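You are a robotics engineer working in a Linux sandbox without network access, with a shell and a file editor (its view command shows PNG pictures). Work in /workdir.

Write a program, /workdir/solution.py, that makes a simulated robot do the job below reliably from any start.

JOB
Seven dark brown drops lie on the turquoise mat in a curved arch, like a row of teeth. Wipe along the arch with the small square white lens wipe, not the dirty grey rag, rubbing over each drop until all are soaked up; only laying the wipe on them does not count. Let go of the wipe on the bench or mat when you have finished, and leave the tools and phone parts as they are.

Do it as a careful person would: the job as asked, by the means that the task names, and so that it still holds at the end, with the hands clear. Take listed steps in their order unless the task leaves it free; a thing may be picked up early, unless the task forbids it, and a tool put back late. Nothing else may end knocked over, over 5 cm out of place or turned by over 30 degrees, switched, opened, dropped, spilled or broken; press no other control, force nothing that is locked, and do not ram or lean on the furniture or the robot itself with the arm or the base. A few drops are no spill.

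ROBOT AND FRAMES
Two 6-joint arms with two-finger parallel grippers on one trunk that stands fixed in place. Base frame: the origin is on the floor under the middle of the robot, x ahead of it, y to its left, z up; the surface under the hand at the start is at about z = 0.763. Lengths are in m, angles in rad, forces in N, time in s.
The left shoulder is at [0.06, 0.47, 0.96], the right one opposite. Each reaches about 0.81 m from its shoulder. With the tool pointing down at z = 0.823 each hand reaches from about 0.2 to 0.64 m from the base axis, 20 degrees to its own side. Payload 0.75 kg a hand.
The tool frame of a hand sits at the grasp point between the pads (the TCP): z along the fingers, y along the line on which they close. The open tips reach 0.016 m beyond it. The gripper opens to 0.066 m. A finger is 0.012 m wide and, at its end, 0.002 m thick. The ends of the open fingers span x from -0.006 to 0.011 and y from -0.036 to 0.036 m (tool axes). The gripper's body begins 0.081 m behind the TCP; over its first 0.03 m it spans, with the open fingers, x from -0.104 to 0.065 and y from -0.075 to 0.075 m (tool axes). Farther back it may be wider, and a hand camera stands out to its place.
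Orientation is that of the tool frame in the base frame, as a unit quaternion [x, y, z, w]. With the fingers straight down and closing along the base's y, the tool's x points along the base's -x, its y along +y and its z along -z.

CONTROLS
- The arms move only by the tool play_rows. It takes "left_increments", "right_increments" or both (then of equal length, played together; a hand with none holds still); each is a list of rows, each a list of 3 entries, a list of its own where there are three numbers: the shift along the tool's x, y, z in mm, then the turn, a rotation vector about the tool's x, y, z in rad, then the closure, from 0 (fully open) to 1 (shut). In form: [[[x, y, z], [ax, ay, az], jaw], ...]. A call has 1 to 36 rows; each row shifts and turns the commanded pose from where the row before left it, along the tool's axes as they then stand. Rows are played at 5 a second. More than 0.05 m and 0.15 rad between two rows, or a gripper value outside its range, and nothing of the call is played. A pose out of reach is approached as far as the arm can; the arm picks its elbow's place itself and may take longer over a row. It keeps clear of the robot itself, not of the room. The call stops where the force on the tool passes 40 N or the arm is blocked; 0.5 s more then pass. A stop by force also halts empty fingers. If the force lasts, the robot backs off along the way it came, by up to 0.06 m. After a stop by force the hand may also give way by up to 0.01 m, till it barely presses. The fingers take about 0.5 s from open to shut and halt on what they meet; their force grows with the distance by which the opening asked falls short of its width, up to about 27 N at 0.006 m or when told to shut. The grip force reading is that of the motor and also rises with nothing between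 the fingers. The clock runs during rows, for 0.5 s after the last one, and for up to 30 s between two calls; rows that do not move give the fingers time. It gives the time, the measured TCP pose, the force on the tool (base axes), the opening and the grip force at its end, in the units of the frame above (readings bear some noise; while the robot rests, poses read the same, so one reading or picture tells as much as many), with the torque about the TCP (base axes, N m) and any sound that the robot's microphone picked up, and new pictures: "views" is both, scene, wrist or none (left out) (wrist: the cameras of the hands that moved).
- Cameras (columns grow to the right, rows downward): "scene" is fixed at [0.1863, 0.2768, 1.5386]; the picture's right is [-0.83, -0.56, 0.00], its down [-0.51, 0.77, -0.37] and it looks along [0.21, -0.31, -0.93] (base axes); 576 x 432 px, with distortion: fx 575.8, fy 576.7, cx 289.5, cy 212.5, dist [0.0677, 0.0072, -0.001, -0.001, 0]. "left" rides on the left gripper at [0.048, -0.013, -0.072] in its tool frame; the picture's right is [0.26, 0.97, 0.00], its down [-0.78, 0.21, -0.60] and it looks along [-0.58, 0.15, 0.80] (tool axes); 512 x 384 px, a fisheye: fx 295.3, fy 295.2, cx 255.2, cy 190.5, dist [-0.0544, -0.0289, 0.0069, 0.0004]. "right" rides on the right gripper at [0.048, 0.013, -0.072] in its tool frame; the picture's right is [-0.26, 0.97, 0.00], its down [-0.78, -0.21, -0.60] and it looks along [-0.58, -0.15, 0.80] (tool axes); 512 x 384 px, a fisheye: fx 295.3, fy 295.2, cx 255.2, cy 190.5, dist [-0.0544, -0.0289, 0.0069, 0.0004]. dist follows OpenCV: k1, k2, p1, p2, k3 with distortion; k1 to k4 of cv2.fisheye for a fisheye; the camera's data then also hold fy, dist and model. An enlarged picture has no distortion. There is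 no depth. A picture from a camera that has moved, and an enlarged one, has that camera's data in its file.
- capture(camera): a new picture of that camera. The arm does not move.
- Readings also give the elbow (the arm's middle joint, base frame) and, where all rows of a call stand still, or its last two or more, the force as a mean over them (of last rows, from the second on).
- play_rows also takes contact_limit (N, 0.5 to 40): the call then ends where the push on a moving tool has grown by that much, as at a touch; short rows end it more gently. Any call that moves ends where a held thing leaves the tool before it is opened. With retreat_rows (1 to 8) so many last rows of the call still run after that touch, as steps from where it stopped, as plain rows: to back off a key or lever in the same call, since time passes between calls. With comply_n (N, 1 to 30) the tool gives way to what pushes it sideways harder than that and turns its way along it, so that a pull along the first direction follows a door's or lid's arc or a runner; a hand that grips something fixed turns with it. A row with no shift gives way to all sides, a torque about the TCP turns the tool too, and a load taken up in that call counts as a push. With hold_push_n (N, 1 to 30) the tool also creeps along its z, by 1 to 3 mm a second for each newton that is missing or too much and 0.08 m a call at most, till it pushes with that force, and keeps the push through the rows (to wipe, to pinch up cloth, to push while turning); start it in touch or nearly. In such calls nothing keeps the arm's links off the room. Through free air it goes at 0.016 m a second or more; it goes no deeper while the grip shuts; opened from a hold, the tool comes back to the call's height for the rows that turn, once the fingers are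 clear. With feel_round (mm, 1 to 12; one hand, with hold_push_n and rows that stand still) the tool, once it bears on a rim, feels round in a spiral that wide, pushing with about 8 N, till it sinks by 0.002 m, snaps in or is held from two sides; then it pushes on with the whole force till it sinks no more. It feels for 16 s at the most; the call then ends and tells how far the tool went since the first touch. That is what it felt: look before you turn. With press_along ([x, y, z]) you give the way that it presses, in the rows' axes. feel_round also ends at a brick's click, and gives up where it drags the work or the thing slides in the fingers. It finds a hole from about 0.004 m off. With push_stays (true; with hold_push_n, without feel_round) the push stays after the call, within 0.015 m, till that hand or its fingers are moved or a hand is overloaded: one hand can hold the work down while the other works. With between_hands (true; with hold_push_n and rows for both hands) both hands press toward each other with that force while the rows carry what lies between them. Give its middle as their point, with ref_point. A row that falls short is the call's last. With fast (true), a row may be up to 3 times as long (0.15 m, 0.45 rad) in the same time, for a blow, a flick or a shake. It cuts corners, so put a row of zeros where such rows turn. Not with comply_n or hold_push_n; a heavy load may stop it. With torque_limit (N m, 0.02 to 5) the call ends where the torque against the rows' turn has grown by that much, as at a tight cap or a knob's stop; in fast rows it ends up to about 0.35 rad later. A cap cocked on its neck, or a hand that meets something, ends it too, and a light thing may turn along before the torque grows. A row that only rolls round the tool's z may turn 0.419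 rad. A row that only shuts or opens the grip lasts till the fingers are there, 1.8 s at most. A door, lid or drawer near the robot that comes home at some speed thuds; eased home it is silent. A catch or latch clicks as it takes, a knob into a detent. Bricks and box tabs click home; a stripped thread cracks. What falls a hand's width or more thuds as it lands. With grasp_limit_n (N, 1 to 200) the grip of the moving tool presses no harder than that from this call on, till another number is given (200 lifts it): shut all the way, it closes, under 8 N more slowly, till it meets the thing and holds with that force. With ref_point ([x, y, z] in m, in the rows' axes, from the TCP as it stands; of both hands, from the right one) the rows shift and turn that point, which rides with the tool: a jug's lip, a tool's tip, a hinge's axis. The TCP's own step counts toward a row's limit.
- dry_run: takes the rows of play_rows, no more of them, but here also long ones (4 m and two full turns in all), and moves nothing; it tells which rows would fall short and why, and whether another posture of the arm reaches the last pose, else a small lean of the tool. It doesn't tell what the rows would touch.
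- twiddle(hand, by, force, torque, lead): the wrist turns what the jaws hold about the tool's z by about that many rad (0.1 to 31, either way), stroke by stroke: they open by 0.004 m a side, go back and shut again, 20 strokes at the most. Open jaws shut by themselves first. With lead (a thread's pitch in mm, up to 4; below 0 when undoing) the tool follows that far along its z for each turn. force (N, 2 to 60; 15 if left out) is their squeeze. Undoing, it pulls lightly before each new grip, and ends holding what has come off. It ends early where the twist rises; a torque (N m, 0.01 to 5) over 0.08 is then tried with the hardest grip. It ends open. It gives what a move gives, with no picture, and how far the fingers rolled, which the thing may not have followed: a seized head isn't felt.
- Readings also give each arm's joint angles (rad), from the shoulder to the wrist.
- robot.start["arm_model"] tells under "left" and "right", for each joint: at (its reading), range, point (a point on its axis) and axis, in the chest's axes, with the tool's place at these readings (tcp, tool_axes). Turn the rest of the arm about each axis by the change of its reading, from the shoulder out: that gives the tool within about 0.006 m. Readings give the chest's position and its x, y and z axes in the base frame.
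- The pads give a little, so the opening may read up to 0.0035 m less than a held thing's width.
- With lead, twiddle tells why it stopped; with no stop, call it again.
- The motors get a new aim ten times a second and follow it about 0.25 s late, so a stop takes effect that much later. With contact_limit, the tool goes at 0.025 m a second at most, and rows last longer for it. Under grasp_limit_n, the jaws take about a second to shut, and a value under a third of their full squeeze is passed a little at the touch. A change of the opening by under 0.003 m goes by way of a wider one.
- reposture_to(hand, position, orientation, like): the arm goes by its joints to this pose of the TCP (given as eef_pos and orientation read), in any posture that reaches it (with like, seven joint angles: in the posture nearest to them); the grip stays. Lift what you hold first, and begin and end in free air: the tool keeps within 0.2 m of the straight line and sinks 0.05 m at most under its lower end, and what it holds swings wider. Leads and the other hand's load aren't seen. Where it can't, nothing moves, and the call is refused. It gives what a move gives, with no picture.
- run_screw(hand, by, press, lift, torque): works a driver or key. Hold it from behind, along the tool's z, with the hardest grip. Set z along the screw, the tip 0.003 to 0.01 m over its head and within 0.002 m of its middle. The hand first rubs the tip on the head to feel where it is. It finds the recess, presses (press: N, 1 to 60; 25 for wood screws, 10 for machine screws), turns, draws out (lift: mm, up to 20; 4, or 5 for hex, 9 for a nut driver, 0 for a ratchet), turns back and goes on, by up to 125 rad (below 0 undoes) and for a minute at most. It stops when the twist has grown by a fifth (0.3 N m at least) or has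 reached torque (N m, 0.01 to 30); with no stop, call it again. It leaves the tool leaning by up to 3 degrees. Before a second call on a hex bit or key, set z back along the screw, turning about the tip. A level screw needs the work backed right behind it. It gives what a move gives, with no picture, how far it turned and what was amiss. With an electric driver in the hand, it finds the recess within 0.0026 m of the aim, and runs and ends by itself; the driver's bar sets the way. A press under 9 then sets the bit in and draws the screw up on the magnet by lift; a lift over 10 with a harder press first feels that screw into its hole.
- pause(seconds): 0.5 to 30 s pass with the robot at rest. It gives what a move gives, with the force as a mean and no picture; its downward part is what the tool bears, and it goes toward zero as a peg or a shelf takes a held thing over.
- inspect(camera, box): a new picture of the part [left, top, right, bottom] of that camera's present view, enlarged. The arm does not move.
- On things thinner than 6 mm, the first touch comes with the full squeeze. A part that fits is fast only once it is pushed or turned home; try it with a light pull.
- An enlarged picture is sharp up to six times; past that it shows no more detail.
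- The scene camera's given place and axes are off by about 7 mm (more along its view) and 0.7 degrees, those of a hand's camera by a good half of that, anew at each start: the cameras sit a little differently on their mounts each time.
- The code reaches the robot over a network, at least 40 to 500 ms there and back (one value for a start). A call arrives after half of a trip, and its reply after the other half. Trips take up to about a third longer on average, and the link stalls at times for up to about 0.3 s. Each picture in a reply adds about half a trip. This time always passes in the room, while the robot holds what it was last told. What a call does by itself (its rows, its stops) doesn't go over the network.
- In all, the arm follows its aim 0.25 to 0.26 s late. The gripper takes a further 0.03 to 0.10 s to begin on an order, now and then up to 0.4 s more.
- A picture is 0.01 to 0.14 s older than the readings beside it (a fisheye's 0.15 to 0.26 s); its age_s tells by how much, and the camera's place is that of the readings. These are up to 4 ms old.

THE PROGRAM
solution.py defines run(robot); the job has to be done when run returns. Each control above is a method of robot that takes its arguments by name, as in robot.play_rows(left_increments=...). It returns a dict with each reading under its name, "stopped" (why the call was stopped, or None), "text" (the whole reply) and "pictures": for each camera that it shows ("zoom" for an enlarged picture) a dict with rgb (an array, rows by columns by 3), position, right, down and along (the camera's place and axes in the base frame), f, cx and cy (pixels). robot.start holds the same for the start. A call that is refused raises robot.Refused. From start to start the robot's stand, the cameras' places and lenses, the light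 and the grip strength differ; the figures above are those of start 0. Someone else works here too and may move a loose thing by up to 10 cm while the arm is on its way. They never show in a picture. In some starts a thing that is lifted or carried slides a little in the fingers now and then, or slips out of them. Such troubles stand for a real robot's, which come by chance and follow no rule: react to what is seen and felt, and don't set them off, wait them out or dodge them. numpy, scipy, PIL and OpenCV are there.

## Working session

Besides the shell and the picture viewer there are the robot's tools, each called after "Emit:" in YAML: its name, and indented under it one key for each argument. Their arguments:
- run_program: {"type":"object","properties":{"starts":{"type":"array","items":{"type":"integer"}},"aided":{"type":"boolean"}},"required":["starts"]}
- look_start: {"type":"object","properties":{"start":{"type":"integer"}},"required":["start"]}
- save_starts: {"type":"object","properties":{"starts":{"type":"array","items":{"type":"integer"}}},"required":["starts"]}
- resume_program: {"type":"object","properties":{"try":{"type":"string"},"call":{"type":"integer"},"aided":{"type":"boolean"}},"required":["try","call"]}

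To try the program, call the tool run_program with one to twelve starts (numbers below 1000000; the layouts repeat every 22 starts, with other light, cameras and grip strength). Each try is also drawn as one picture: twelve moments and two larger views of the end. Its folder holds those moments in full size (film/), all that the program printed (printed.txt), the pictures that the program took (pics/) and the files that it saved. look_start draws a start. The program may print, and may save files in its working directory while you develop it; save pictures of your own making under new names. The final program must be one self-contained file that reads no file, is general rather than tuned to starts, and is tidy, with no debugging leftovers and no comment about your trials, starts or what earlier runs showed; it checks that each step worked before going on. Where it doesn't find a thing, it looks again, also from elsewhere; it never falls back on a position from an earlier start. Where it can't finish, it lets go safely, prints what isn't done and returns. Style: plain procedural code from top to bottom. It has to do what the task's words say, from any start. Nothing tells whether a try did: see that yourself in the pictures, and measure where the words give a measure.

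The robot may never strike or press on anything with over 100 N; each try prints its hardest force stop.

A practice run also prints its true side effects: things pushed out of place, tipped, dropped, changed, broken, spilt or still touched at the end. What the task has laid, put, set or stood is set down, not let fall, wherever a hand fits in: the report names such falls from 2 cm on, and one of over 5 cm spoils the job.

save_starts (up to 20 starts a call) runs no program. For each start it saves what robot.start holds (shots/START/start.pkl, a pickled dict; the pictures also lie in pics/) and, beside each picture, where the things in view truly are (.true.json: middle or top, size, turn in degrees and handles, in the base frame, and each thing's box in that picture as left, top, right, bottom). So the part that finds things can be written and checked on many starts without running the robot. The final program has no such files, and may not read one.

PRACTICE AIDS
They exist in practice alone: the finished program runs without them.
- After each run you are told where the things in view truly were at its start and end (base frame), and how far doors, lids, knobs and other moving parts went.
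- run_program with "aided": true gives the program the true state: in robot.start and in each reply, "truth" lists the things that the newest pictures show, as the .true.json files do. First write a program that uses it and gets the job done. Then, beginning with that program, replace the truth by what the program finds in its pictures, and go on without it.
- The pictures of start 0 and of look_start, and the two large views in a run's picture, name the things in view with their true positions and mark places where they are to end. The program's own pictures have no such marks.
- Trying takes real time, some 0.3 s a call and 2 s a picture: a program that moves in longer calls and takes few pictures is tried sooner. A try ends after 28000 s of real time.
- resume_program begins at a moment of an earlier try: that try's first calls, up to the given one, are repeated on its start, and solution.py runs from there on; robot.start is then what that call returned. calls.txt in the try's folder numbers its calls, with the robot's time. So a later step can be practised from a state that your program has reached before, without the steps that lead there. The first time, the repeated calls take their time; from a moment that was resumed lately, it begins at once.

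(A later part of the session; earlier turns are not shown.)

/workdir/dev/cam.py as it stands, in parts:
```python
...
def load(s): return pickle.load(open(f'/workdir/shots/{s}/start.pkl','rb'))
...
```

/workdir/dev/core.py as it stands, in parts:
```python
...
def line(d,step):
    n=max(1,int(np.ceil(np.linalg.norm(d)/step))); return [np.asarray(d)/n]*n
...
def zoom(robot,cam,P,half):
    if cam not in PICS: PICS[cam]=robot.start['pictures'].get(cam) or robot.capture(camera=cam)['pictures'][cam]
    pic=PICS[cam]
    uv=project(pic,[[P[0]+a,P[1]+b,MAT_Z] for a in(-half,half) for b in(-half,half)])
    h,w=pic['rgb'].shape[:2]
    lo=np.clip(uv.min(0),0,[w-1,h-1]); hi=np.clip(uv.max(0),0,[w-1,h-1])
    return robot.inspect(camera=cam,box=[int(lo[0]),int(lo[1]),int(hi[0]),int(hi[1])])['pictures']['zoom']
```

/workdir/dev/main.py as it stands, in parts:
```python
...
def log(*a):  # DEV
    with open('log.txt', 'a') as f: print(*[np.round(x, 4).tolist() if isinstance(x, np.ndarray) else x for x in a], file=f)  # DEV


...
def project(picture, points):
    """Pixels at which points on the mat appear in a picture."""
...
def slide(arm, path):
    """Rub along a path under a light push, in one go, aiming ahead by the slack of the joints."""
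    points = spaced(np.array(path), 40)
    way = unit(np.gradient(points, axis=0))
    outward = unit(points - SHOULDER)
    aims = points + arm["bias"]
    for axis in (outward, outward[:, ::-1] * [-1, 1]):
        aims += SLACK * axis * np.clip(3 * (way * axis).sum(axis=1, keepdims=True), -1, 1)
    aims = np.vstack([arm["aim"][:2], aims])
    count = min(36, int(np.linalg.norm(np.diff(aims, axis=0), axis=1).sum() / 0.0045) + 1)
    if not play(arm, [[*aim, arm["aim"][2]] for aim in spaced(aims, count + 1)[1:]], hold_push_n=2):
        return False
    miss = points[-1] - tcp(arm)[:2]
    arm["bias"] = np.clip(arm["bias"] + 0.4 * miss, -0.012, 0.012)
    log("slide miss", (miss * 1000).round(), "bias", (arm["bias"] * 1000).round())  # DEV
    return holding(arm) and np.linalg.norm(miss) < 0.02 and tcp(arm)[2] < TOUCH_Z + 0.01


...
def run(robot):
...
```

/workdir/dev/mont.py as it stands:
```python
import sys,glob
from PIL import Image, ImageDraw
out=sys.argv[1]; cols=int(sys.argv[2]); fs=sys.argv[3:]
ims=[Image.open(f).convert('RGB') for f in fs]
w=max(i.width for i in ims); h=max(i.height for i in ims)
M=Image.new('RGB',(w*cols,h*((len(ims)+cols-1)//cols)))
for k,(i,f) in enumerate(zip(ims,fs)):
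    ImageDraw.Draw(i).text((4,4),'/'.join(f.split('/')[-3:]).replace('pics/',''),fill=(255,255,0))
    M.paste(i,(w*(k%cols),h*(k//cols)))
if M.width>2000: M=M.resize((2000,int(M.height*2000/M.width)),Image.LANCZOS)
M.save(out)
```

View /tmp/m.png

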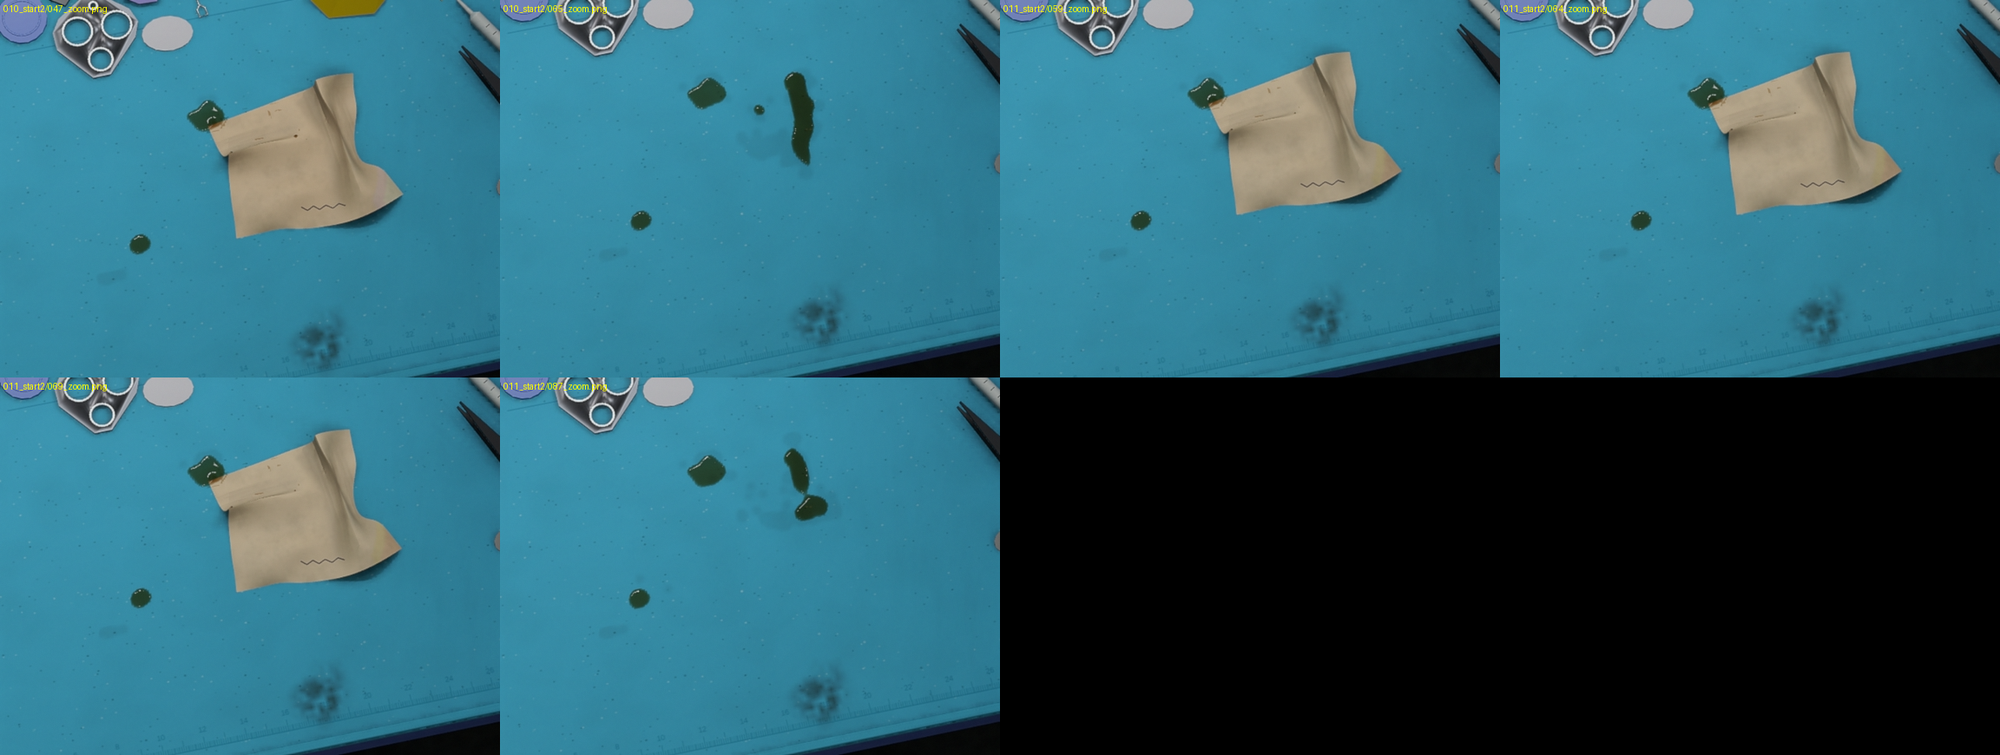

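```bash
cd /workdir && cat > dev/ov.py <<'E'
"""overlay planned strokes on rectified, contrast-enhanced survey pictures: ov.py RUN first last OUT"""
import sys,glob,json,re,ast,numpy as np,cv2
sys.path.insert(0,'/workdir/dev')
import main as M
from PIL import Image,ImageDraw
def lp(f):
    j=json.load(open(f[:-4]+'.json')); p={k:(np.array(v) if isinstance(v,list) else v) for k,v in j.items()}
    p['rgb']=np.array(Image.open(f).convert('RGB')); return p
d=sys.argv[1]; a,b=int(sys.argv[2]),int(sys.argv[3])
L=open(d+'/log.txt').read().splitlines()
shift=np.array(ast.literal_eval(re.search(r'shift (\[.*?\])',[l for l in L if l.startswith('seen')][0]).group(1)))
arch=np.array(ast.literal_eval([l for l in L if l.startswith('arch [')][0][5:]))+shift
fs=[f for f in sorted(glob.glob(d+'/pics/*zoom.png'),key=lambda f:int(f.split('/')[-1].split('_')[0]))][1:]
S=[];
for l in L:
    if l.startswith('hidden'): S.append([])
    if l.startswith('STROKE'): S[-1].append([np.array(ast.literal_eval(x)) for x in re.findall(r'\[.*?\]',l)])
c=arch.mean(0)-[0.025,-0.01]; res=0.00035; W,H=660,430
gy,gx=np.meshgrid(c[1]+res*(W/2-np.arange(W)),c[0]+res*(H/2-np.arange(H)))
px=lambda p:((c[1]-p[1])/res+W/2,(c[0]-p[0])/res+H/2)
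T=[]
for k in range(a,min(b+1,len(fs))):
    p=lp(fs[k]); uv=M.project(p,np.dstack([gx,gy])-shift).astype(np.float32)
    im=cv2.remap(p['rgb'].astype(np.float32),uv[...,0],uv[...,1],cv2.INTER_LINEAR)
    R,G,B=im.transpose(2,0,1); mat=((G>1.5*R)&(B>1.5*R)&(B>0.95*G)&(G>60))
    yy,xx=np.mgrid[:H,:W]/500.; X=np.stack([xx**i*yy**j for i in range(4) for j in range(4-i)],-1); w=mat.copy()
    for _ in range(5):
        bg=X@np.linalg.lstsq(X[w],im[w],rcond=None)[0]; w=mat&(B>0.985*bg[...,2])&(B<1.06*bg[...,2])
    r=cv2.GaussianBlur(im/np.maximum(bg,1).astype(np.float32),(0,0),0.8)
    I=Image.fromarray(np.clip(210+(r-1)*700,0,255).astype(np.uint8)); D=ImageDraw.Draw(I)
    for q in arch: x,y=px(q); D.ellipse([x-14,y-14,x+14,y+14],outline=(0,160,0))
    for i,s in enumerate(S[k] if k<len(S) else []): D.line([px(s[0]),px(s[1])],fill=(255,0,0)); D.text(px(s[1]),str(i),fill=(255,0,0))
    D.text((4,4),'%d %s'%(k,fs[k][-30:]),fill=(255,0,0)); T.append(I)
n=min(3,len(T)); O=Image.new('RGB',(W*n,H*((len(T)+n-1)//n)))
for k,t in enumerate(T): O.paste(t,(W*(k%n),H*(k//n)))
O.save(sys.argv[4])
E
python dev/ov.py runs/020_start7 0 5 /tmp/m.png; grep -n -A22 "SURVEY t 74" runs/020_start7/log.txt | cut -c1-200; grep "slide miss" runs/020_start7/log.txt | head -30 | tr '\n' ';' | sed 's/slide miss//g'
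```

```text
35:SURVEY t 74.2 area 561 [(342, 0.399, 0.122), (160, 0.352, 0.081), (54, 0.38, 0.065), (4, 0.324, 0.054)]
36-STROKE 342 [0.3987, 0.1219] to [0.3987, 0.1819] cost 0.33
37-    1 {} t 76.2 [0.3405, 0.2466, 0.8489] [-0.0, -1.0, 0.0] F [5.6, -4.5, -1.8] open 0.0017 8.4  
38-    6 {} t 78.1 [0.393, 0.107, 0.8166] [0.0, -7.0, -3.0] F [-11.4, 12.4, 2.1] open 0.0017 7.9  
39-    3 {} t 79.5 [0.3956, 0.1034, 0.7868] [-2.0, -3.0, -6.0] F [1.2, -0.1, 4.6] open 0.0017 7.6  
40-    3 {'hold_push_n': 2} t 80.9 [0.3955, 0.1034, 0.7827] [-2.0, -3.0, -2.0] F [0.5, 1.1, 4.8] open 0.0017 8.2  
41-    3 {'hold_push_n': 2} t 82.2 [0.3957, 0.1031, 0.7798] [-3.0, -3.0, -7.0] F [0.8, -1.2, 7.2] open 0.0017 7.3  
42-    3 {'hold_push_n': 2} t 83.6 [0.3957, 0.1032, 0.7797] [-3.0, -3.0, -10.0] F [1.5, -1.2, 8.4] open 0.0017 7.7  
43-    21 {'hold_push_n': 2} t 88.6 [0.3923, 0.1787, 0.7801] [-0.0, 12.0, -10.0] F [8.6, -18.2, 7.9] open 0.0017 8.4  
44-slide miss [6.0, 3.0] bias [-3.0, -0.0]
45-STROKE 160 [0.3517, 0.0806] to [0.3517, 0.1406] cost 7.2
46-    3 {} t 90.0 [0.3875, 0.1961, 0.8013] [5.0, -5.0, 13.0] F [-2.0, 0.7, -8.6] open 0.0017 7.8  
47-    5 {} t 91.8 [0.3494, 0.0655, 0.8144] [-1.0, -5.0, -0.0] F [-9.9, 14.2, 1.1] open 0.0017 7.5  
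48-    3 {} t 93.2 [0.3514, 0.0621, 0.786] [-3.0, -2.0, -5.0] F [3.4, -2.3, 4.7] open 0.0017 8.2  
49-    3 {'hold_push_n': 2} t 94.5 [0.3514, 0.0621, 0.7814] [-3.0, -2.0, -0.0] F [3.8, -3.7, 5.3] open 0.0017 8.2  
50-    3 {'hold_push_n': 2} t 95.9 [0.3514, 0.0616, 0.7798] [-3.0, -1.0, -8.0] F [0.7, 1.3, 7.6] open 0.0017 7.4  
51-    21 {'hold_push_n': 2} t 100.9 [0.3486, 0.139, 0.7796] [1.0, 12.0, -10.0] F [7.6, -18.9, 8.3] open 0.0017 7.6  
52-slide miss [3.0, 2.0] bias [-2.0, 0.0]
53-STROKE 54 [0.3805, 0.0652] to [0.3805, 0.0052] cost 0.0
54-    3 {} t 102.3 [0.3448, 0.1552, 0.804] [5.0, -4.0, 10.0] F [3.9, -6.2, -8.0] open 0.0017 7.4  
55-    3 {} t 103.7 [0.377, 0.0911, 0.8166] [2.0, -6.0, -3.0] F [-10.4, 14.1, 1.9] open 0.0017 8.1  
56-    3 {} t 105.0 [0.3802, 0.0872, 0.787] [-1.0, -2.0, -6.0] F [2.0, -1.3, 3.9] open 0.0017 8.3  
57-    3 {'hold_push_n': 2} t 106.4 [0.3801, 0.0871, 0.7831] [-1.0, -2.0, -2.0] F [2.8, -2.0, 4.3] open 0.0017 8.0  
 [-11.0, -7.0] bias [-4.0, -3.0]; [-1.0, 4.0] bias [-5.0, -1.0]; [-5.0, -6.0] bias [-7.0, -4.0]; [3.0, 5.0] bias [-6.0, -2.0]; [6.0, 3.0] bias [-3.0, -0.0]; [3.0, 2.0] bias [-2.0, 0.0]; [-2.0, 3.0] bias [-3.0, 2.0]; [1.0, -2.0] bias [-2.0, 1.0]; [-3.0, 3.0] bias [-3.0, 2.0]; [-5.0, 2.0] bias [-5.0, 3.0]; [2.0, -0.0] bias [-4.0, 3.0]; [-3.0, 2.0] bias [-6.0, 3.0]; [5.0, -1.0] bias [-4.0, 3.0]; [-1.0, 0.0] bias [-4.0, 3.0]; [2.0, 3.0] bias [-3.0, 4.0]; [1.0, 5.0] bias [-3.0, 6.0]; [4.0, -0.0] bias [-1.0, 6.0]; [-1.0, -1.0] bias [-2.0, 6.0]; [7.0, 1.0] bias [1.0, 6.0]; [-4.0, 2.0] bias [-0.0, 7.0]; [-2.0, -1.0] bias [-1.0, 6.0]; [5.0, -0.0] bias [1.0, 6.0]; [-6.0, -0.0] bias [-2.0, 6.0]; [-2.0, 0.0] bias [-3.0, 6.0]; [-2.0, -2.0] bias [-4.0, 5.0]; [-3.0, -2.0] bias [-5.0, 4.0]; [-2.0, 1.0] bias [-5.0, 5.0]; [-0.0, 1.0] bias [-6.0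, 5.0]; [2.0, 0.0] bias [-5.0, 6.0]; [-1.0, 2.0] bias [-5.0, 6.0];
```

View /tmp/m.png

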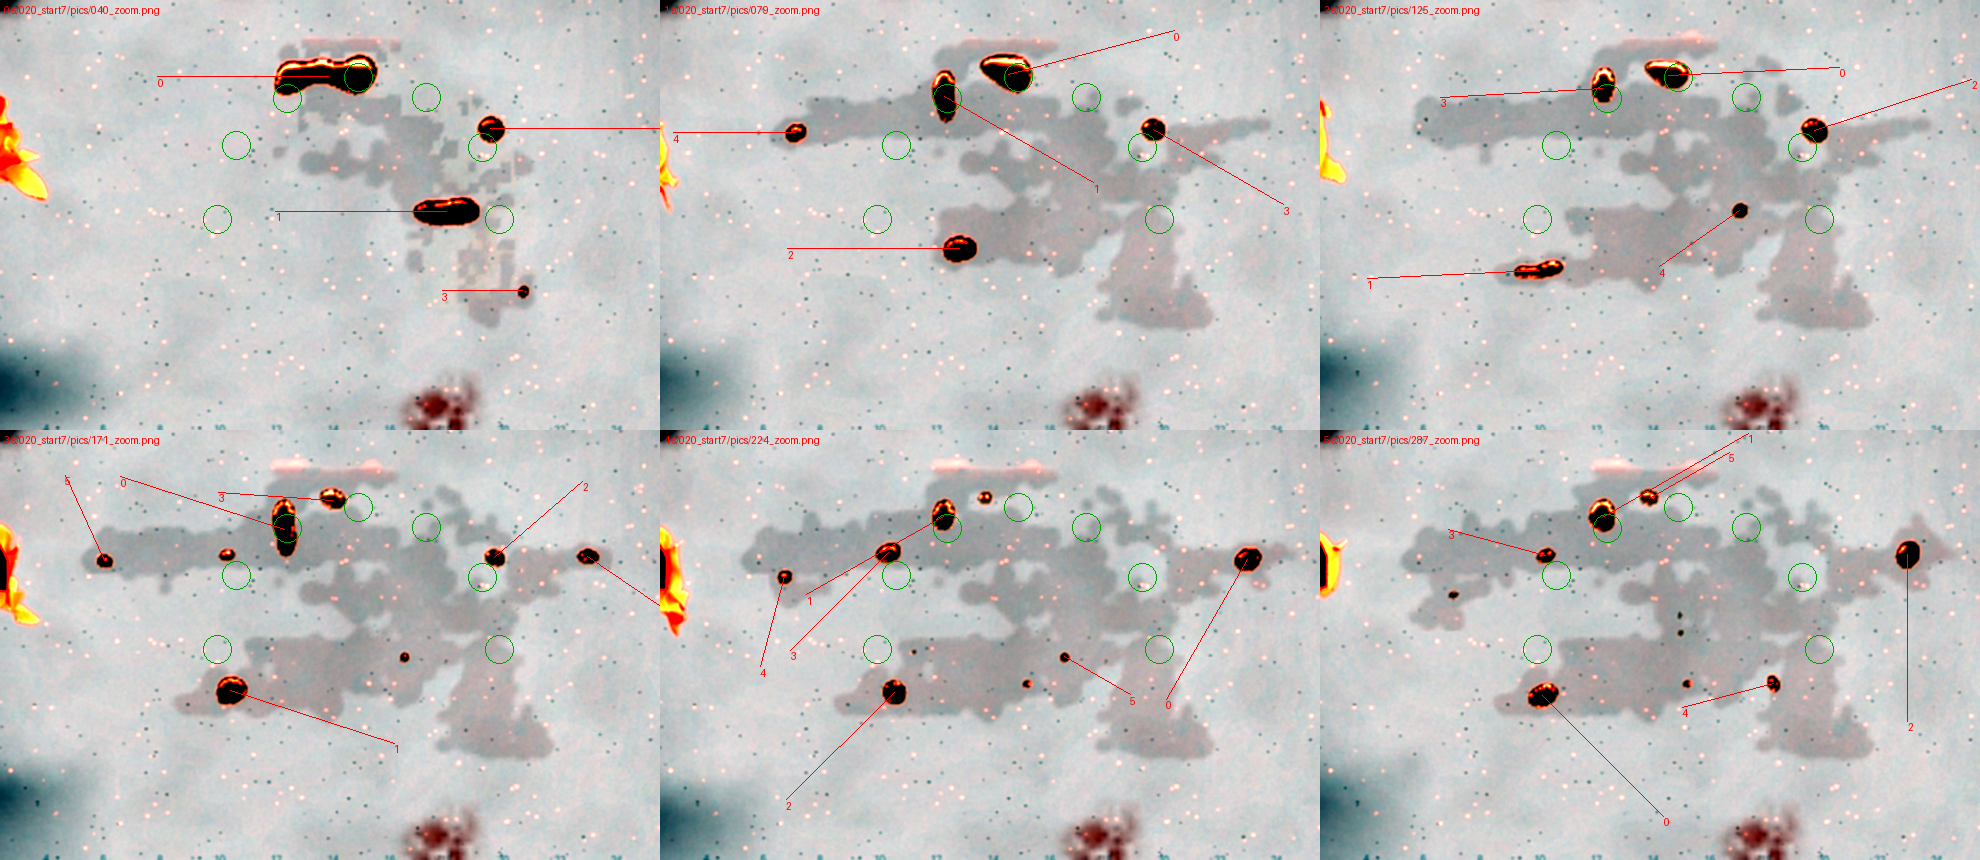

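```bash
cd /workdir && for d in runs/006_* runs/007_* runs/008_*; do echo $d $(grep -h variant $d/printed.txt $d/log.txt 2>/dev/null | head -1) $(ls $d/pics | grep -c zoom.png); done; python - <<'E'
import glob,subprocess
fs=[]
for d in sorted(glob.glob('runs/006_*')):
    t=open(d+'/printed.txt').read()
    if any('variant %d'%v in t for v in (0,1,5)):
        z=sorted(glob.glob(d+'/pics/*zoom.png')); fs+= [z[i] for i in (1,3,5,7,-2,-1)]
subprocess.run(['python','dev/mont.py','/tmp/m.png','6']+fs)
E
```

```text
runs/006_start1 variant 0 14
runs/006_start10 variant 4 13
runs/006_start11 variant 5 14
runs/006_start2 variant 1 14
runs/006_start5 variant 2 13
runs/006_start7 variant 3 12
runs/007_start2 1
runs/008_start2 8
```

View /tmp/m.png

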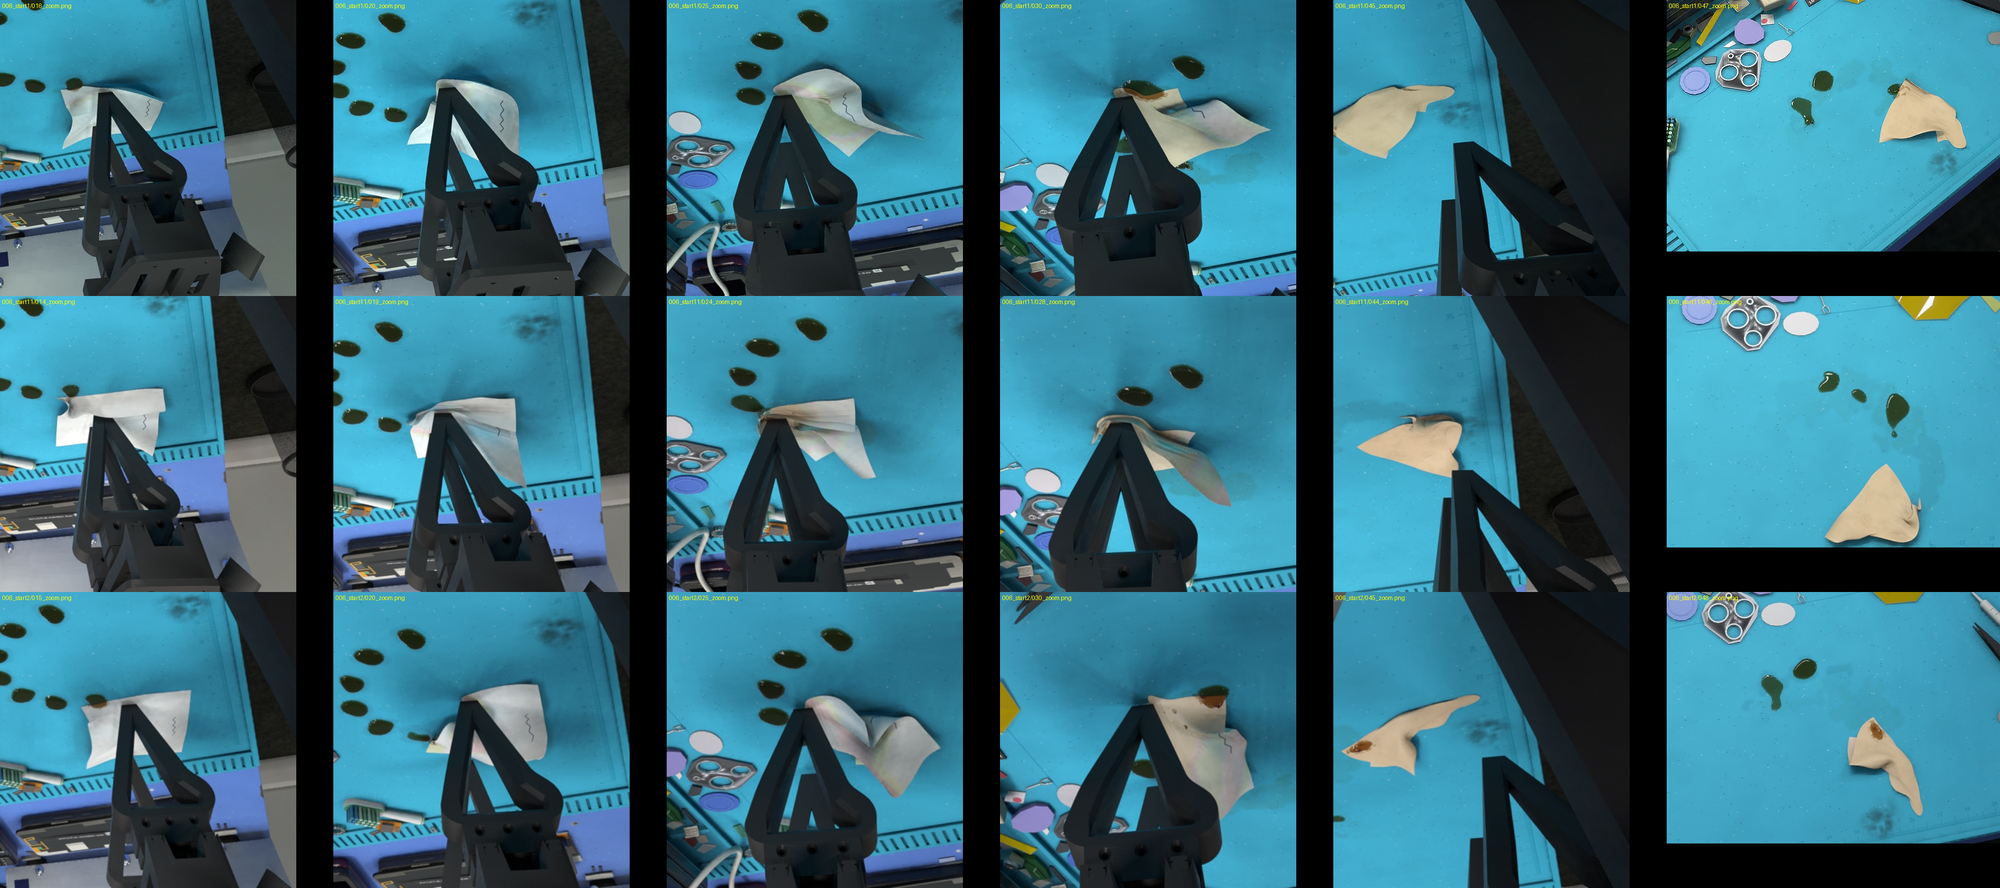

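```bash
cd /workdir && echo "== 31"; sed -n '14,200p' runs/020_start31/log.txt | cut -c1-190 | awk 'NR<=62' ; echo "== 5"; grep -n -B4 -A3 -i "force" runs/020_start5/log.txt | cut -c1-210 | head -60; echo "== 7"; grep -i "force" runs/020_start7/log.txt | cut -c1-200
```

```text
== 31
    3 {} t 24.5 [0.3917, 0.1823, 0.7802] [-2.0, -1.0, -9.0] F [-2.8, 3.1, 5.9] open 0.0013 31.1  
    3 {} t 25.8 [0.3859, 0.1874, 0.8027] [4.0, -6.0, 11.0] F [-2.2, 2.1, -8.6] open 0.0013 30.8  
PINCH 0 True 0.0013 30.8
    1 {} t 26.8 [0.3864, 0.1869, 0.8035] [3.0, -6.0, 11.0] F [-2.3, 1.8, -7.7] open 0.0013 30.7  
    3 {} t 28.1 [0.3538, 0.1204, 0.8172] [-2.0, -4.0, -3.0] F [-10.9, 12.4, 0.2] open 0.0013 30.9  
    3 {} t 29.4 [0.3558, 0.1175, 0.7878] [-4.0, -1.0, -7.0] F [3.8, -3.4, 4.9] open 0.0013 31.4  
    3 {'hold_push_n': 2} t 30.7 [0.3553, 0.1171, 0.7845] [-4.0, -1.0, -3.0] F [2.7, -1.7, 6.0] open 0.0013 30.8  
    3 {'hold_push_n': 2} t 32.1 [0.355, 0.1172, 0.7806] [-3.0, -1.0, -6.0] F [2.1, -2.9, 5.3] open 0.0013 31.1  
    3 {'hold_push_n': 2} t 33.5 [0.3552, 0.1171, 0.7802] [-4.0, -1.0, -10.0] F [0.3, 1.1, 10.8] open 0.0013 30.9  
    36 {'hold_push_n': 2} t 41.4 [0.3637, 0.0078, 0.78] [-21.0, -8.0, -10.0] F [18.8, -14.2, 7.6] open 0.0013 31.0  
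slide miss [-11.0, -11.0] bias [-4.0, -4.0]
    3 {} t 42.7 [0.3412, 0.0082, 0.7987] [1.0, -9.0, 15.0] F [4.8, -7.6, -6.9] open 0.0015 31.3  
    1 {} t 43.7 [0.3475, -0.0021, 0.8175] [1.0, -5.0, -3.0] F [-12.5, 19.5, 0.0] open 0.0015 31.2  
    3 {} t 45.0 [0.3494, -0.005, 0.7865] [-1.0, -2.0, -5.0] F [-7.2, 12.3, 3.8] open 0.0015 31.2  
    3 {'hold_push_n': 2} t 46.3 [0.3503, -0.0062, 0.7825] [-2.0, -1.0, -1.0] F [-3.1, 3.9, 4.8] open 0.0008 31.3  
    3 {'hold_push_n': 2} t 47.7 [0.3504, -0.0065, 0.78] [-2.0, -1.0, -8.0] F [1.3, -0.7, 8.5] open 0.0007 31.0  
    3 {'hold_push_n': 2} t 49.0 [0.3504, -0.0064, 0.7799] [-2.0, -1.0, -10.0] F [0.6, -1.1, 7.5] open 0.0007 30.7  
    36 {'hold_push_n': 2} t 57.0 [0.3513, 0.1127, 0.7805] [-15.0, 0.0, -11.0] F [16.8, -11.9, 8.3] open 0.0007 31.1  
slide miss [0.0, 3.0] bias [-4.0, -3.0]
    36 {'hold_push_n': 2} t 64.9 [0.3602, 0.0001, 0.78] [-22.0, -8.0, -10.0] F [18.9, -15.5, 7.9] open 0.0008 30.8  
slide miss [-7.0, -7.0] bias [-7.0, -6.0]
    36 {'hold_push_n': 2} t 72.8 [0.3486, 0.1066, 0.7804] [-15.0, 1.0, -10.0] F [15.9, -12.2, 8.8] open 0.0007 30.9  
slide miss [3.0, 6.0] bias [-6.0, -3.0]
arch rubbed True
    3 {} t 74.1 [0.3328, 0.1139, 0.8005] [1.0, -6.0, 14.0] F [3.9, -3.0, -7.8] open 0.0006 30.8  
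    6 {} t 76.1 [0.3816, 0.1889, 0.8423] [1.0, 1.0, 7.0] F [11.1, -7.0, -6.8] open 0.0006 30.3  
hidden 0.0
SURVEY t 76.1 area 255 [(115, 0.442, 0.056), (66, 0.394, 0.034), (48, 0.361, 0.091), (25, 0.424, 0.008)]
STROKE 115 [0.442, 0.056] to [0.4576, -0.002] cost 0.35
    2 {} t 78.0 [0.381, 0.1907, 0.8602] [2.0, -0.0, 9.0] F [4.8, -3.6, -7.9] open 0.0659 0.1  
    6 {} t 80.0 [0.3532, 0.1095, 0.8715] [0.0, -3.0, -3.0] F [-9.4, 12.0, -0.9] open 0.0659 0.0  
wipe [0.3486, 0.1066] hand camera [0.3846, -0.0919]
    7 {} t 84.2 [0.3804, -0.0327, 0.8711] [9.0, -59.0, -2.0] F [-6.8, 12.6, 1.2] open 0.0659 0.0  ['left hand out of reach, approached as far as the arm can']
    2 {} t 85.1 [0.3792, -0.0323, 0.8707] [10.0, -60.0, -2.0] F [-7.4, 14.1, 1.9] open 0.0659 0.0  ['left hand out of reach, approached as far as the arm can']
    3 {} t 86.0 [0.3794, -0.0331, 0.8724] [10.0, -59.0, -3.0] F [-3.6, 7.4, 3.1] open 0.0659 0.0  ['left hand out of reach, approached as far as the arm can']
wipe [0.3846, -0.0919] hand camera [0.6362, 0.0481]
    10 {} t 89.0 [0.3801, -0.0335, 0.8701] [261.0, 82.0, -1.0] F [1.2, -0.9, 3.6] open 0.0659 0.1  ['left hand out of reach, approached as far as the arm can']
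    10 {} t 90.1 [0.3879, -0.0296, 0.87] [253.0, 78.0, -1.0] F [-0.4, -0.3, 3.0] open 0.0659 0.0  ['left hand out of reach, approached as far as the arm can']
    9 {} t 91.1 [0.3956, -0.023, 0.861] [246.0, 71.0, 8.0] F [-0.9, -2.3, -0.1] open 0.0659 0.1  ['left hand out of reach, approached as far as the arm can']
wipe [0.6362, 0.0481] hand camera [0.637, 0.0504]
    9 {} t 94.6 [0.4022, -0.0183, 0.8556] [238.0, 62.0, -42.0] F [0.1, -1.8, -0.2] open 0.0458 0.0  ['left hand out of reach, approached as far as the arm can']
    9 {} t 95.6 [0.4056, -0.0154, 0.8519] [235.0, 59.0, -38.0] F [0.4, -2.7, -1.9] open 0.0458 0.0  ['left hand out of reach, approached as far as the arm can']
    9 {} t 96.5 [0.409, -0.0118, 0.8441] [231.0, 56.0, -30.0] F [0.3, -2.7, -4.8] open 0.0458 0.1  ['left hand out of reach, approached as far as the arm can']
    2 {} t 97.7 [0.4097, -0.0129, 0.8598] [-1.0, 1.0, 9.0] F [-3.6, 5.6, -1.8] open 0.066 0.0  ['left hand out of reach, approached as far as the arm can']
    1 {} t 98.6 [0.4083, -0.01, 0.8689] [1.0, -2.0, 0.0] F [-6.7, 9.9, -1.3] open 0.066 0.0  
    8 {} t 99.6 [0.4099, -0.0103, 0.8713] [231.0, 58.0, -2.0] F [0.9, -1.7, 0.9] open 0.066 0.1  ['left hand out of reach, approached as far as the arm can']
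    8 {} t 100.5 [0.4122, -0.008, 0.8701] [229.0, 56.0, -1.0] F [-5.1, 7.5, -1.3] open 0.066 0.1  ['left hand out of reach, approached as far as the arm can']
    8 {} t 101.5 [0.415, -0.0066, 0.8708] [226.0, 55.0, -2.0] F [-4.6, 5.4, 0.2] open 0.066 0.1  ['left hand out of reach, approached as far as the arm can']
wipe [0.6362, 0.0481] hand camera [0.4478, -0.0748]
    3 {} t 104.2 [0.4154, -0.0066, 0.8713] [37.0, -68.0, -2.0] F [-3.0, 4.3, 0.1] open 0.066 0.1  ['left hand out of reach, approached as far as the arm can']
    3 {} t 105.1 [0.4155, -0.0065, 0.8715] [37.0, -68.0, -3.0] F [-3.5, 3.8, -0.1] open 0.066 0.1  ['left hand out of reach, approached as far as the arm can']
    3 {} t 106.1 [0.4156, -0.0065, 0.8716] [37.0, -68.0, -3.0] F [-1.2, 2.3, 1.8] open 0.066 0.0  ['left hand out of reach, approached as far as the arm can']
wipe [0.4478, -0.0748] hand camera [0.4488, -0.075]
    4 {} t 109.5 [0.4159, -0.0073, 0.8711] [36.0, -71.0, -57.0] F [-0.4, -1.6, 2.5] open 0.0459 0.1  ['left hand out of reach, approached as far as the arm can']
    4 {} t 110.5 [0.4163, -0.0078, 0.8706] [36.0, -71.0, -57.0] F [2.4, -5.3, 3.2] open 0.0459 0.1  ['left hand out of reach, approached as far as the arm can']
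    4 {} t 111.4 [0.4166, -0.0082, 0.8723] [35.0, -71.0, -58.0] F [-7.2, 10.9, 0.4] open 0.0459 0.0  ['left hand out of reach, approached as far as the arm can']
    1 {} t 112.5 [0.4166, -0.0089, 0.873] [0.0, 1.0, -1.0] F [-0.4, 0.0, 2.5] open 0.0661 0.1  
    3 {} t 113.4 [0.4166, -0.0089, 0.873] [36.0, -66.0, -4.0] F [-0.4, 1.5, 3.4] open 0.0661 0.0  ['left hand out of reach, approached as far as the arm can']
    3 {} t 114.3 [0.4167, -0.0088, 0.8729] [36.0, -66.0, -4.0] F [-2.0, 1.7, 3.3] open 0.0661 0.0  ['left hand out of reach, approached as far as the arm can']
    3 {} t 115.2 [0.4167, -0.0088, 0.8729] [36.0, -66.0, -4.0] F [-1.7, 0.9, 3.4] open 0.0661 0.2  ['left hand out of reach, approached as far as the arm can']
wipe [0.4478, -0.0748] hand camera [0.4502, -0.079]
    4 {} t 118.7 [0.4178, -0.0084, 0.869] [34.0, -70.0, -55.0] F [2.2, -1.9, 2.1] open 0.0459 0.1  ['left hand out of reach, approached as far as the arm can']
== 5
87-    3 {} t 133.1 [0.4273, 0.0616, 0.7888] [1.0, 2.0, -8.0] F [1.1, -2.2, 3.9] open 0.0016 33.2  
88-    3 {'hold_push_n': 2} t 134.3 [0.4277, 0.0615, 0.7855] [1.0, 2.0, -4.0] F [3.2, -4.3, 4.7] open 0.0016 32.8  
89-    3 {'hold_push_n': 2} t 135.6 [0.4273, 0.0617, 0.7806] [1.0, 1.0, -5.0] F [2.3, -1.7, 5.5] open 0.0016 32.7  
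90-    3 {'hold_push_n': 2} t 136.8 [0.4277, 0.0614, 0.7798] [1.0, 2.0, -9.0] F [-2.5, 3.9, 10.2] open 0.0016 33.1  
91:    21 {'hold_push_n': 2} t 141.0 [0.432, -0.0085, 0.7984] [-5.0, -19.0, -29.0] F [-20.0, 25.2, 1.4] open 0.0016 33.3 stopped in row 18 (left hand): the force on the tool passed its limit at 40 N (the readin
92-    2 {} t 142.0 [0.4314, -0.0076, 0.8097] [1.0, -1.0, 4.0] F [4.7, -7.6, 2.3] open 0.0016 32.6  
93-    3 {} t 143.2 [0.4256, 0.0658, 0.7926] [3.0, -3.0, 21.0] F [18.2, -20.2, -4.4] open 0.0016 32.9  
94-    1 {} t 144.0 [0.4258, 0.0674, 0.8013] [6.0, -7.0, 28.0] F [-1.3, 0.7, -8.8] open 0.0016 32.5  
95-    5 {} t 145.6 [0.4305, 0.0624, 0.7843] [-2.0, 1.0, -3.0] F [3.5, -3.8, 5.6] open 0.0016 32.9  
96-    3 {'hold_push_n': 2} t 146.8 [0.4306, 0.0627, 0.78] [-2.0, 0.0, 1.0] F [-1.4, 1.2, 6.3] open 0.0016 32.8  
97-    3 {'hold_push_n': 2} t 148.1 [0.4307, 0.0627, 0.7798] [-2.0, 0.0, -10.0] F [-2.7, 3.1, 8.6] open 0.0016 33.1  
98:    21 {'hold_push_n': 2} t 152.4 [0.4328, -0.0095, 0.7932] [-6.0, -18.0, -23.0] F [-20.4, 25.2, 2.1] open 0.0016 32.6 stopped in row 18 (left hand): the force on the tool passed its limit at 40 N (the readi
99-    2 {} t 153.4 [0.4323, -0.0081, 0.8088] [1.0, -1.0, 5.0] F [-15.8, 18.4, 0.4] open 0.0016 33.3  
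100-    3 {} t 154.7 [0.4273, 0.0654, 0.795] [1.0, -2.0, 19.0] F [17.8, -20.2, -4.8] open 0.0015 32.9  
101-    3 {} t 155.9 [0.4309, 0.0626, 0.7851] [-2.0, 1.0, -4.0] F [1.7, -3.4, 4.7] open 0.0015 33.3  
102-    3 {'hold_push_n': 2} t 157.1 [0.4307, 0.0628, 0.7805] [-2.0, 0.0, 1.0] F [3.5, -4.6, 5.3] open 0.0015 32.7  
103-    3 {'hold_push_n': 2} t 158.3 [0.4309, 0.0627, 0.7798] [-2.0, 0.0, -9.0] F [-3.7, 5.0, 9.7] open 0.0017 32.7  
104:    21 {'hold_push_n': 2} t 162.6 [0.4332, -0.0075, 0.7891] [-6.0, -20.0, -19.0] F [-16.2, 21.4, -0.6] open 0.0015 32.6 stopped in row 18 (left hand): the force on the tool passed its limit at 40 N (the rea
105-    2 {} t 163.8 [0.4325, -0.0063, 0.8074] [1.0, -1.0, 7.0] F [-12.0, 14.4, -2.6] open 0.0015 33.2  
106-    3 {} t 165.0 [0.4286, 0.0643, 0.8003] [-0.0, -1.0, 14.0] F [17.0, -20.5, -5.2] open 0.0015 33.4  
107-    3 {} t 166.2 [0.4322, 0.0612, 0.7901] [-4.0, 2.0, -9.0] F [-1.2, 0.1, 4.7] open 0.0015 33.2  
108-    3 {'hold_push_n': 2} t 167.4 [0.4326, 0.0609, 0.785] [-4.0, 2.0, -4.0] F [0.7, -2.2, 5.1] open 0.0015 32.9  
109-    3 {'hold_push_n': 2} t 168.6 [0.4329, 0.0611, 0.7805] [-4.0, 2.0, -5.0] F [1.2, -2.8, 5.9] open 0.0015 32.8  
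110-    3 {'hold_push_n': 2} t 169.8 [0.4333, 0.0607, 0.7797] [-5.0, 2.0, -9.0] F [-4.2, 4.3, 10.0] open 0.0015 33.0  
111:    21 {'hold_push_n': 2} t 174.1 [0.4354, -0.008, 0.7899] [-8.0, -19.0, -20.0] F [-3.1, 2.6, 0.7] open 0.0015 32.9 stopped in row 18 (left hand): the force on the tool passed its limit at 40 N (the reading
112-clean False
113-    2 {} t 175.1 [0.4343, -0.0066, 0.8077] [1.0, -1.0, 6.0] F [-3.9, 2.9, -1.6] open 0.0015 32.8  
114-    8 {} t 177.3 [0.3782, 0.2207, 0.8045] [3.0, 0.0, 10.0] F [11.9, -9.1, -5.2] open 0.0015 32.4  
== 7
    5 {} t 219.1 [0.3602, 0.0993, 0.8082] [-36.0, 44.0, 6.0] F [-10.6, 14.0, 2.2] open 0.0017 8.2 stopped in row 5 (left hand): the force on the tool passed its limit at 40 N (the readings are from af
    20 {'hold_push_n': 2} t 373.6 [0.3583, 0.0438, 0.7824] [-40.0, 24.0, -13.0] F [-10.5, 14.2, 1.4] open 0.0017 8.1 stopped in row 14 (left hand): the force on the tool passed its limit at 40 N (the 
    13 {'hold_push_n': 2} t 447.2 [0.344, 0.0875, 0.78] [-18.0, -20.0, -10.0] F [-6.7, 9.7, 0.0] open 0.0017 7.8 stopped in row 12 (left hand): the force on the tool passed its limit at 40 N (the read
    20 {'hold_push_n': 2} t 716.4 [0.3724, 0.0273, 0.7798] [42.0, 69.0, -10.0] F [2.1, -2.8, 2.0] open 0.0017 8.4 stopped in row 7 (left hand): the force on the tool passed its limit at 40 N (the read
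    18 {'hold_push_n': 2} t 1206.6 [0.3583, 0.0853, 0.7799] [-1.0, -34.0, -10.0] F [-1.0, 0.4, 1.7] open 0.0017 7.7 stopped in row 16 (left hand): the force on the tool passed its limit at 40 N (the r
    16 {'hold_push_n': 2} t 1294.1 [0.3889, 0.0334, 0.7798] [36.0, -32.0, -10.0] F [12.6, -16.2, 1.5] open 0.0017 8.0 stopped in row 8 (left hand): the force on the tool passed its limit at 40 N (the 
```

```bash
cd /workdir && sed -n '113,140p' runs/020_start5/log.txt | cut -c1-170; grep -n -A12 "^clean" runs/020_start31/log.txt | cut -c1-170 | head -3; python dev/mont.py /tmp/m.png 3 $(ls runs/020_start5/pics/*left.png | sort -V | tail -4) $(ls runs/020_start7/pics/*left.png | sort -V | tail -1) $(ls runs/020_start31/pics/*left.png | sort -V | sed -n 4p); grep -n "inspect" runs/020_start7/calls.txt | head -3; grep -n "inspect" runs/020_start5/calls.txt | head -3;  grep -n "inspect" runs/020_start31/calls.txt | head -3; sed -n '104,122p' runs/020_start5/calls.txt | cut -c1-150
```

```text
    2 {} t 175.1 [0.4343, -0.0066, 0.8077] [1.0, -1.0, 6.0] F [-3.9, 2.9, -1.6] open 0.0015 32.8  
    8 {} t 177.3 [0.3782, 0.2207, 0.8045] [3.0, 0.0, 10.0] F [11.9, -9.1, -5.2] open 0.0015 32.4  
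    3 {} t 178.5 [0.3826, 0.2186, 0.7878] [-2.0, 2.0, -7.0] F [2.5, -1.3, 5.4] open 0.0015 32.7  
    3 {'hold_push_n': 2} t 179.7 [0.3827, 0.2185, 0.7844] [-2.0, 3.0, -3.0] F [1.7, -2.2, 6.9] open 0.0015 32.6  
    3 {'hold_push_n': 2} t 180.9 [0.3828, 0.2186, 0.7814] [-2.0, 2.0, -7.0] F [1.6, -2.5, 6.6] open 0.0015 32.8  
    3 {'hold_push_n': 2} t 182.2 [0.383, 0.2186, 0.7803] [-2.0, 2.0, -9.0] F [-0.4, -0.9, 9.3] open 0.0015 33.4  
    4 {} t 183.6 [0.3803, 0.2204, 0.7803] [1.0, 1.0, 2.0] F [6.3, -6.0, -4.9] open 0.0326 0.1  
    3 {} t 184.8 [0.3751, 0.2241, 0.8038] [6.0, -3.0, 10.0] F [-0.5, 0.7, -9.4] open 0.0663 0.0  
    2 {} t 185.8 [0.3303, 0.223, 0.8095] [1.0, -2.0, 5.0] F [12.2, -9.8, -5.8] open 0.0663 0.1  
lying 0.0
    1 {} t 188.4 [0.3283, 0.2236, 0.8094] [3.0, -3.0, 5.0] F [10.7, -8.6, -6.0] open 0.0663 0.1  
    2 {} t 189.4 [0.3785, 0.2211, 0.8194] [2.0, -0.0, -5.0] F [-12.1, 8.7, 2.1] open 0.0663 0.1  
    3 {} t 190.6 [0.3827, 0.2192, 0.7906] [-2.0, 2.0, -10.0] F [2.6, -1.9, 6.1] open 0.0663 0.0  
    3 {'hold_push_n': 2} t 191.8 [0.3828, 0.219, 0.7875] [-2.0, 2.0, -6.0] F [1.8, -1.3, 6.4] open 0.0663 0.1  
    3 {'hold_push_n': 2} t 193.1 [0.3826, 0.219, 0.7848] [-2.0, 2.0, -7.0] F [1.2, -1.3, 5.9] open 0.0663 0.0  
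    3 {'hold_push_n': 2} t 194.3 [0.3828, 0.2191, 0.7811] [-2.0, 2.0, -6.0] F [1.2, -0.6, 6.3] open 0.0663 0.1  
    3 {'hold_push_n': 2} t 195.5 [0.3831, 0.2191, 0.78] [-2.0, 2.0, -9.0] F [0.8, -0.6, 9.0] open 0.0663 0.0  
    4 {} t 196.9 [0.3802, 0.2225, 0.7797] [1.0, -1.0, 2.0] F [4.0, -1.4, -4.4] open 0.0331 0.0  
    3 {} t 198.1 [0.3758, 0.2255, 0.8044] [5.0, -4.0, 10.0] F [-1.4, 1.5, -10.6] open 0.0659 0.0  
    2 {} t 199.1 [0.332, 0.2233, 0.8091] [-1.0, -2.0, 5.0] F [12.4, -9.3, -5.5] open 0.0659 0.1  
lying 0.0
    1 {} t 201.8 [0.3302, 0.2232, 0.8092] [1.0, -2.0, 5.0] F [10.2, -8.5, -5.6] open 0.0659 0.1  
    2 {} t 202.8 [0.3783, 0.2215, 0.8199] [3.0, -0.0, -6.0] F [-11.0, 8.3, 1.9] open 0.0659 0.1  
    3 {} t 204.0 [0.3826, 0.2188, 0.7912] [-2.0, 2.0, -10.0] F [1.1, -0.9, 6.0] open 0.0659 0.1  
    3 {'hold_push_n': 2} t 205.2 [0.3827, 0.2188, 0.7881] [-2.0, 2.0, -7.0] F [1.3, -1.3, 5.7] open 0.0659 0.0  
    3 {'hold_push_n': 2} t 206.4 [0.3826, 0.2189, 0.785] [-2.0, 2.0, -7.0] F [1.2, -1.1, 6.4] open 0.0659 0.0  
    3 {'hold_push_n': 2} t 207.6 [0.3827, 0.219, 0.7826] [-2.0, 2.0, -8.0] F [0.9, -0.5, 6.7] open 0.0659 0.0  
    3 {'hold_push_n': 2} t 208.8 [0.3827, 0.2187, 0.7795] [-2.0, 2.0, -7.0] F [0.9, -0.2, 8.0] open 0.0658 0.0  
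122:clean False
123-    1 {} t 172.3 [0.4279, -0.0012, 0.8632] [-0.0, 0.0, -0.0] F [-0.6, -0.3, -3.3] open 0.0462 0.0  
124-    7 {} t 174.6 [0.3878, 0.1744, 0.8162] [-2.0, 1.0, -2.0] F [11.3, -11.0, -5.1] open 0.0462 0.1  
4:4 4.7 s inspect
31:31 74.5 s inspect
61:61 129.7 s inspect
4:4 3.9 s inspect
31:31 64.4 s inspect
55:55 105.2 s inspect
4:4 4.5 s inspect
37:37 76.3 s inspect
142:142 210.2 s inspect
104 185.8 s play_rows
105 186.9 s pause
106 187.0 s capture
107 188.4 s play_rows
108 189.4 s play_rows
109 190.6 s play_rows
110 191.8 s play_rows
111 193.1 s play_rows
112 194.3 s play_rows
113 195.5 s play_rows
114 196.9 s play_rows
115 198.1 s play_rows
116 199.1 s play_rows
117 200.2 s pause
118 200.3 s capture
119 201.8 s play_rows
120 202.8 s play_rows
121 204.0 s play_rows
122 205.2 s play_rows
```

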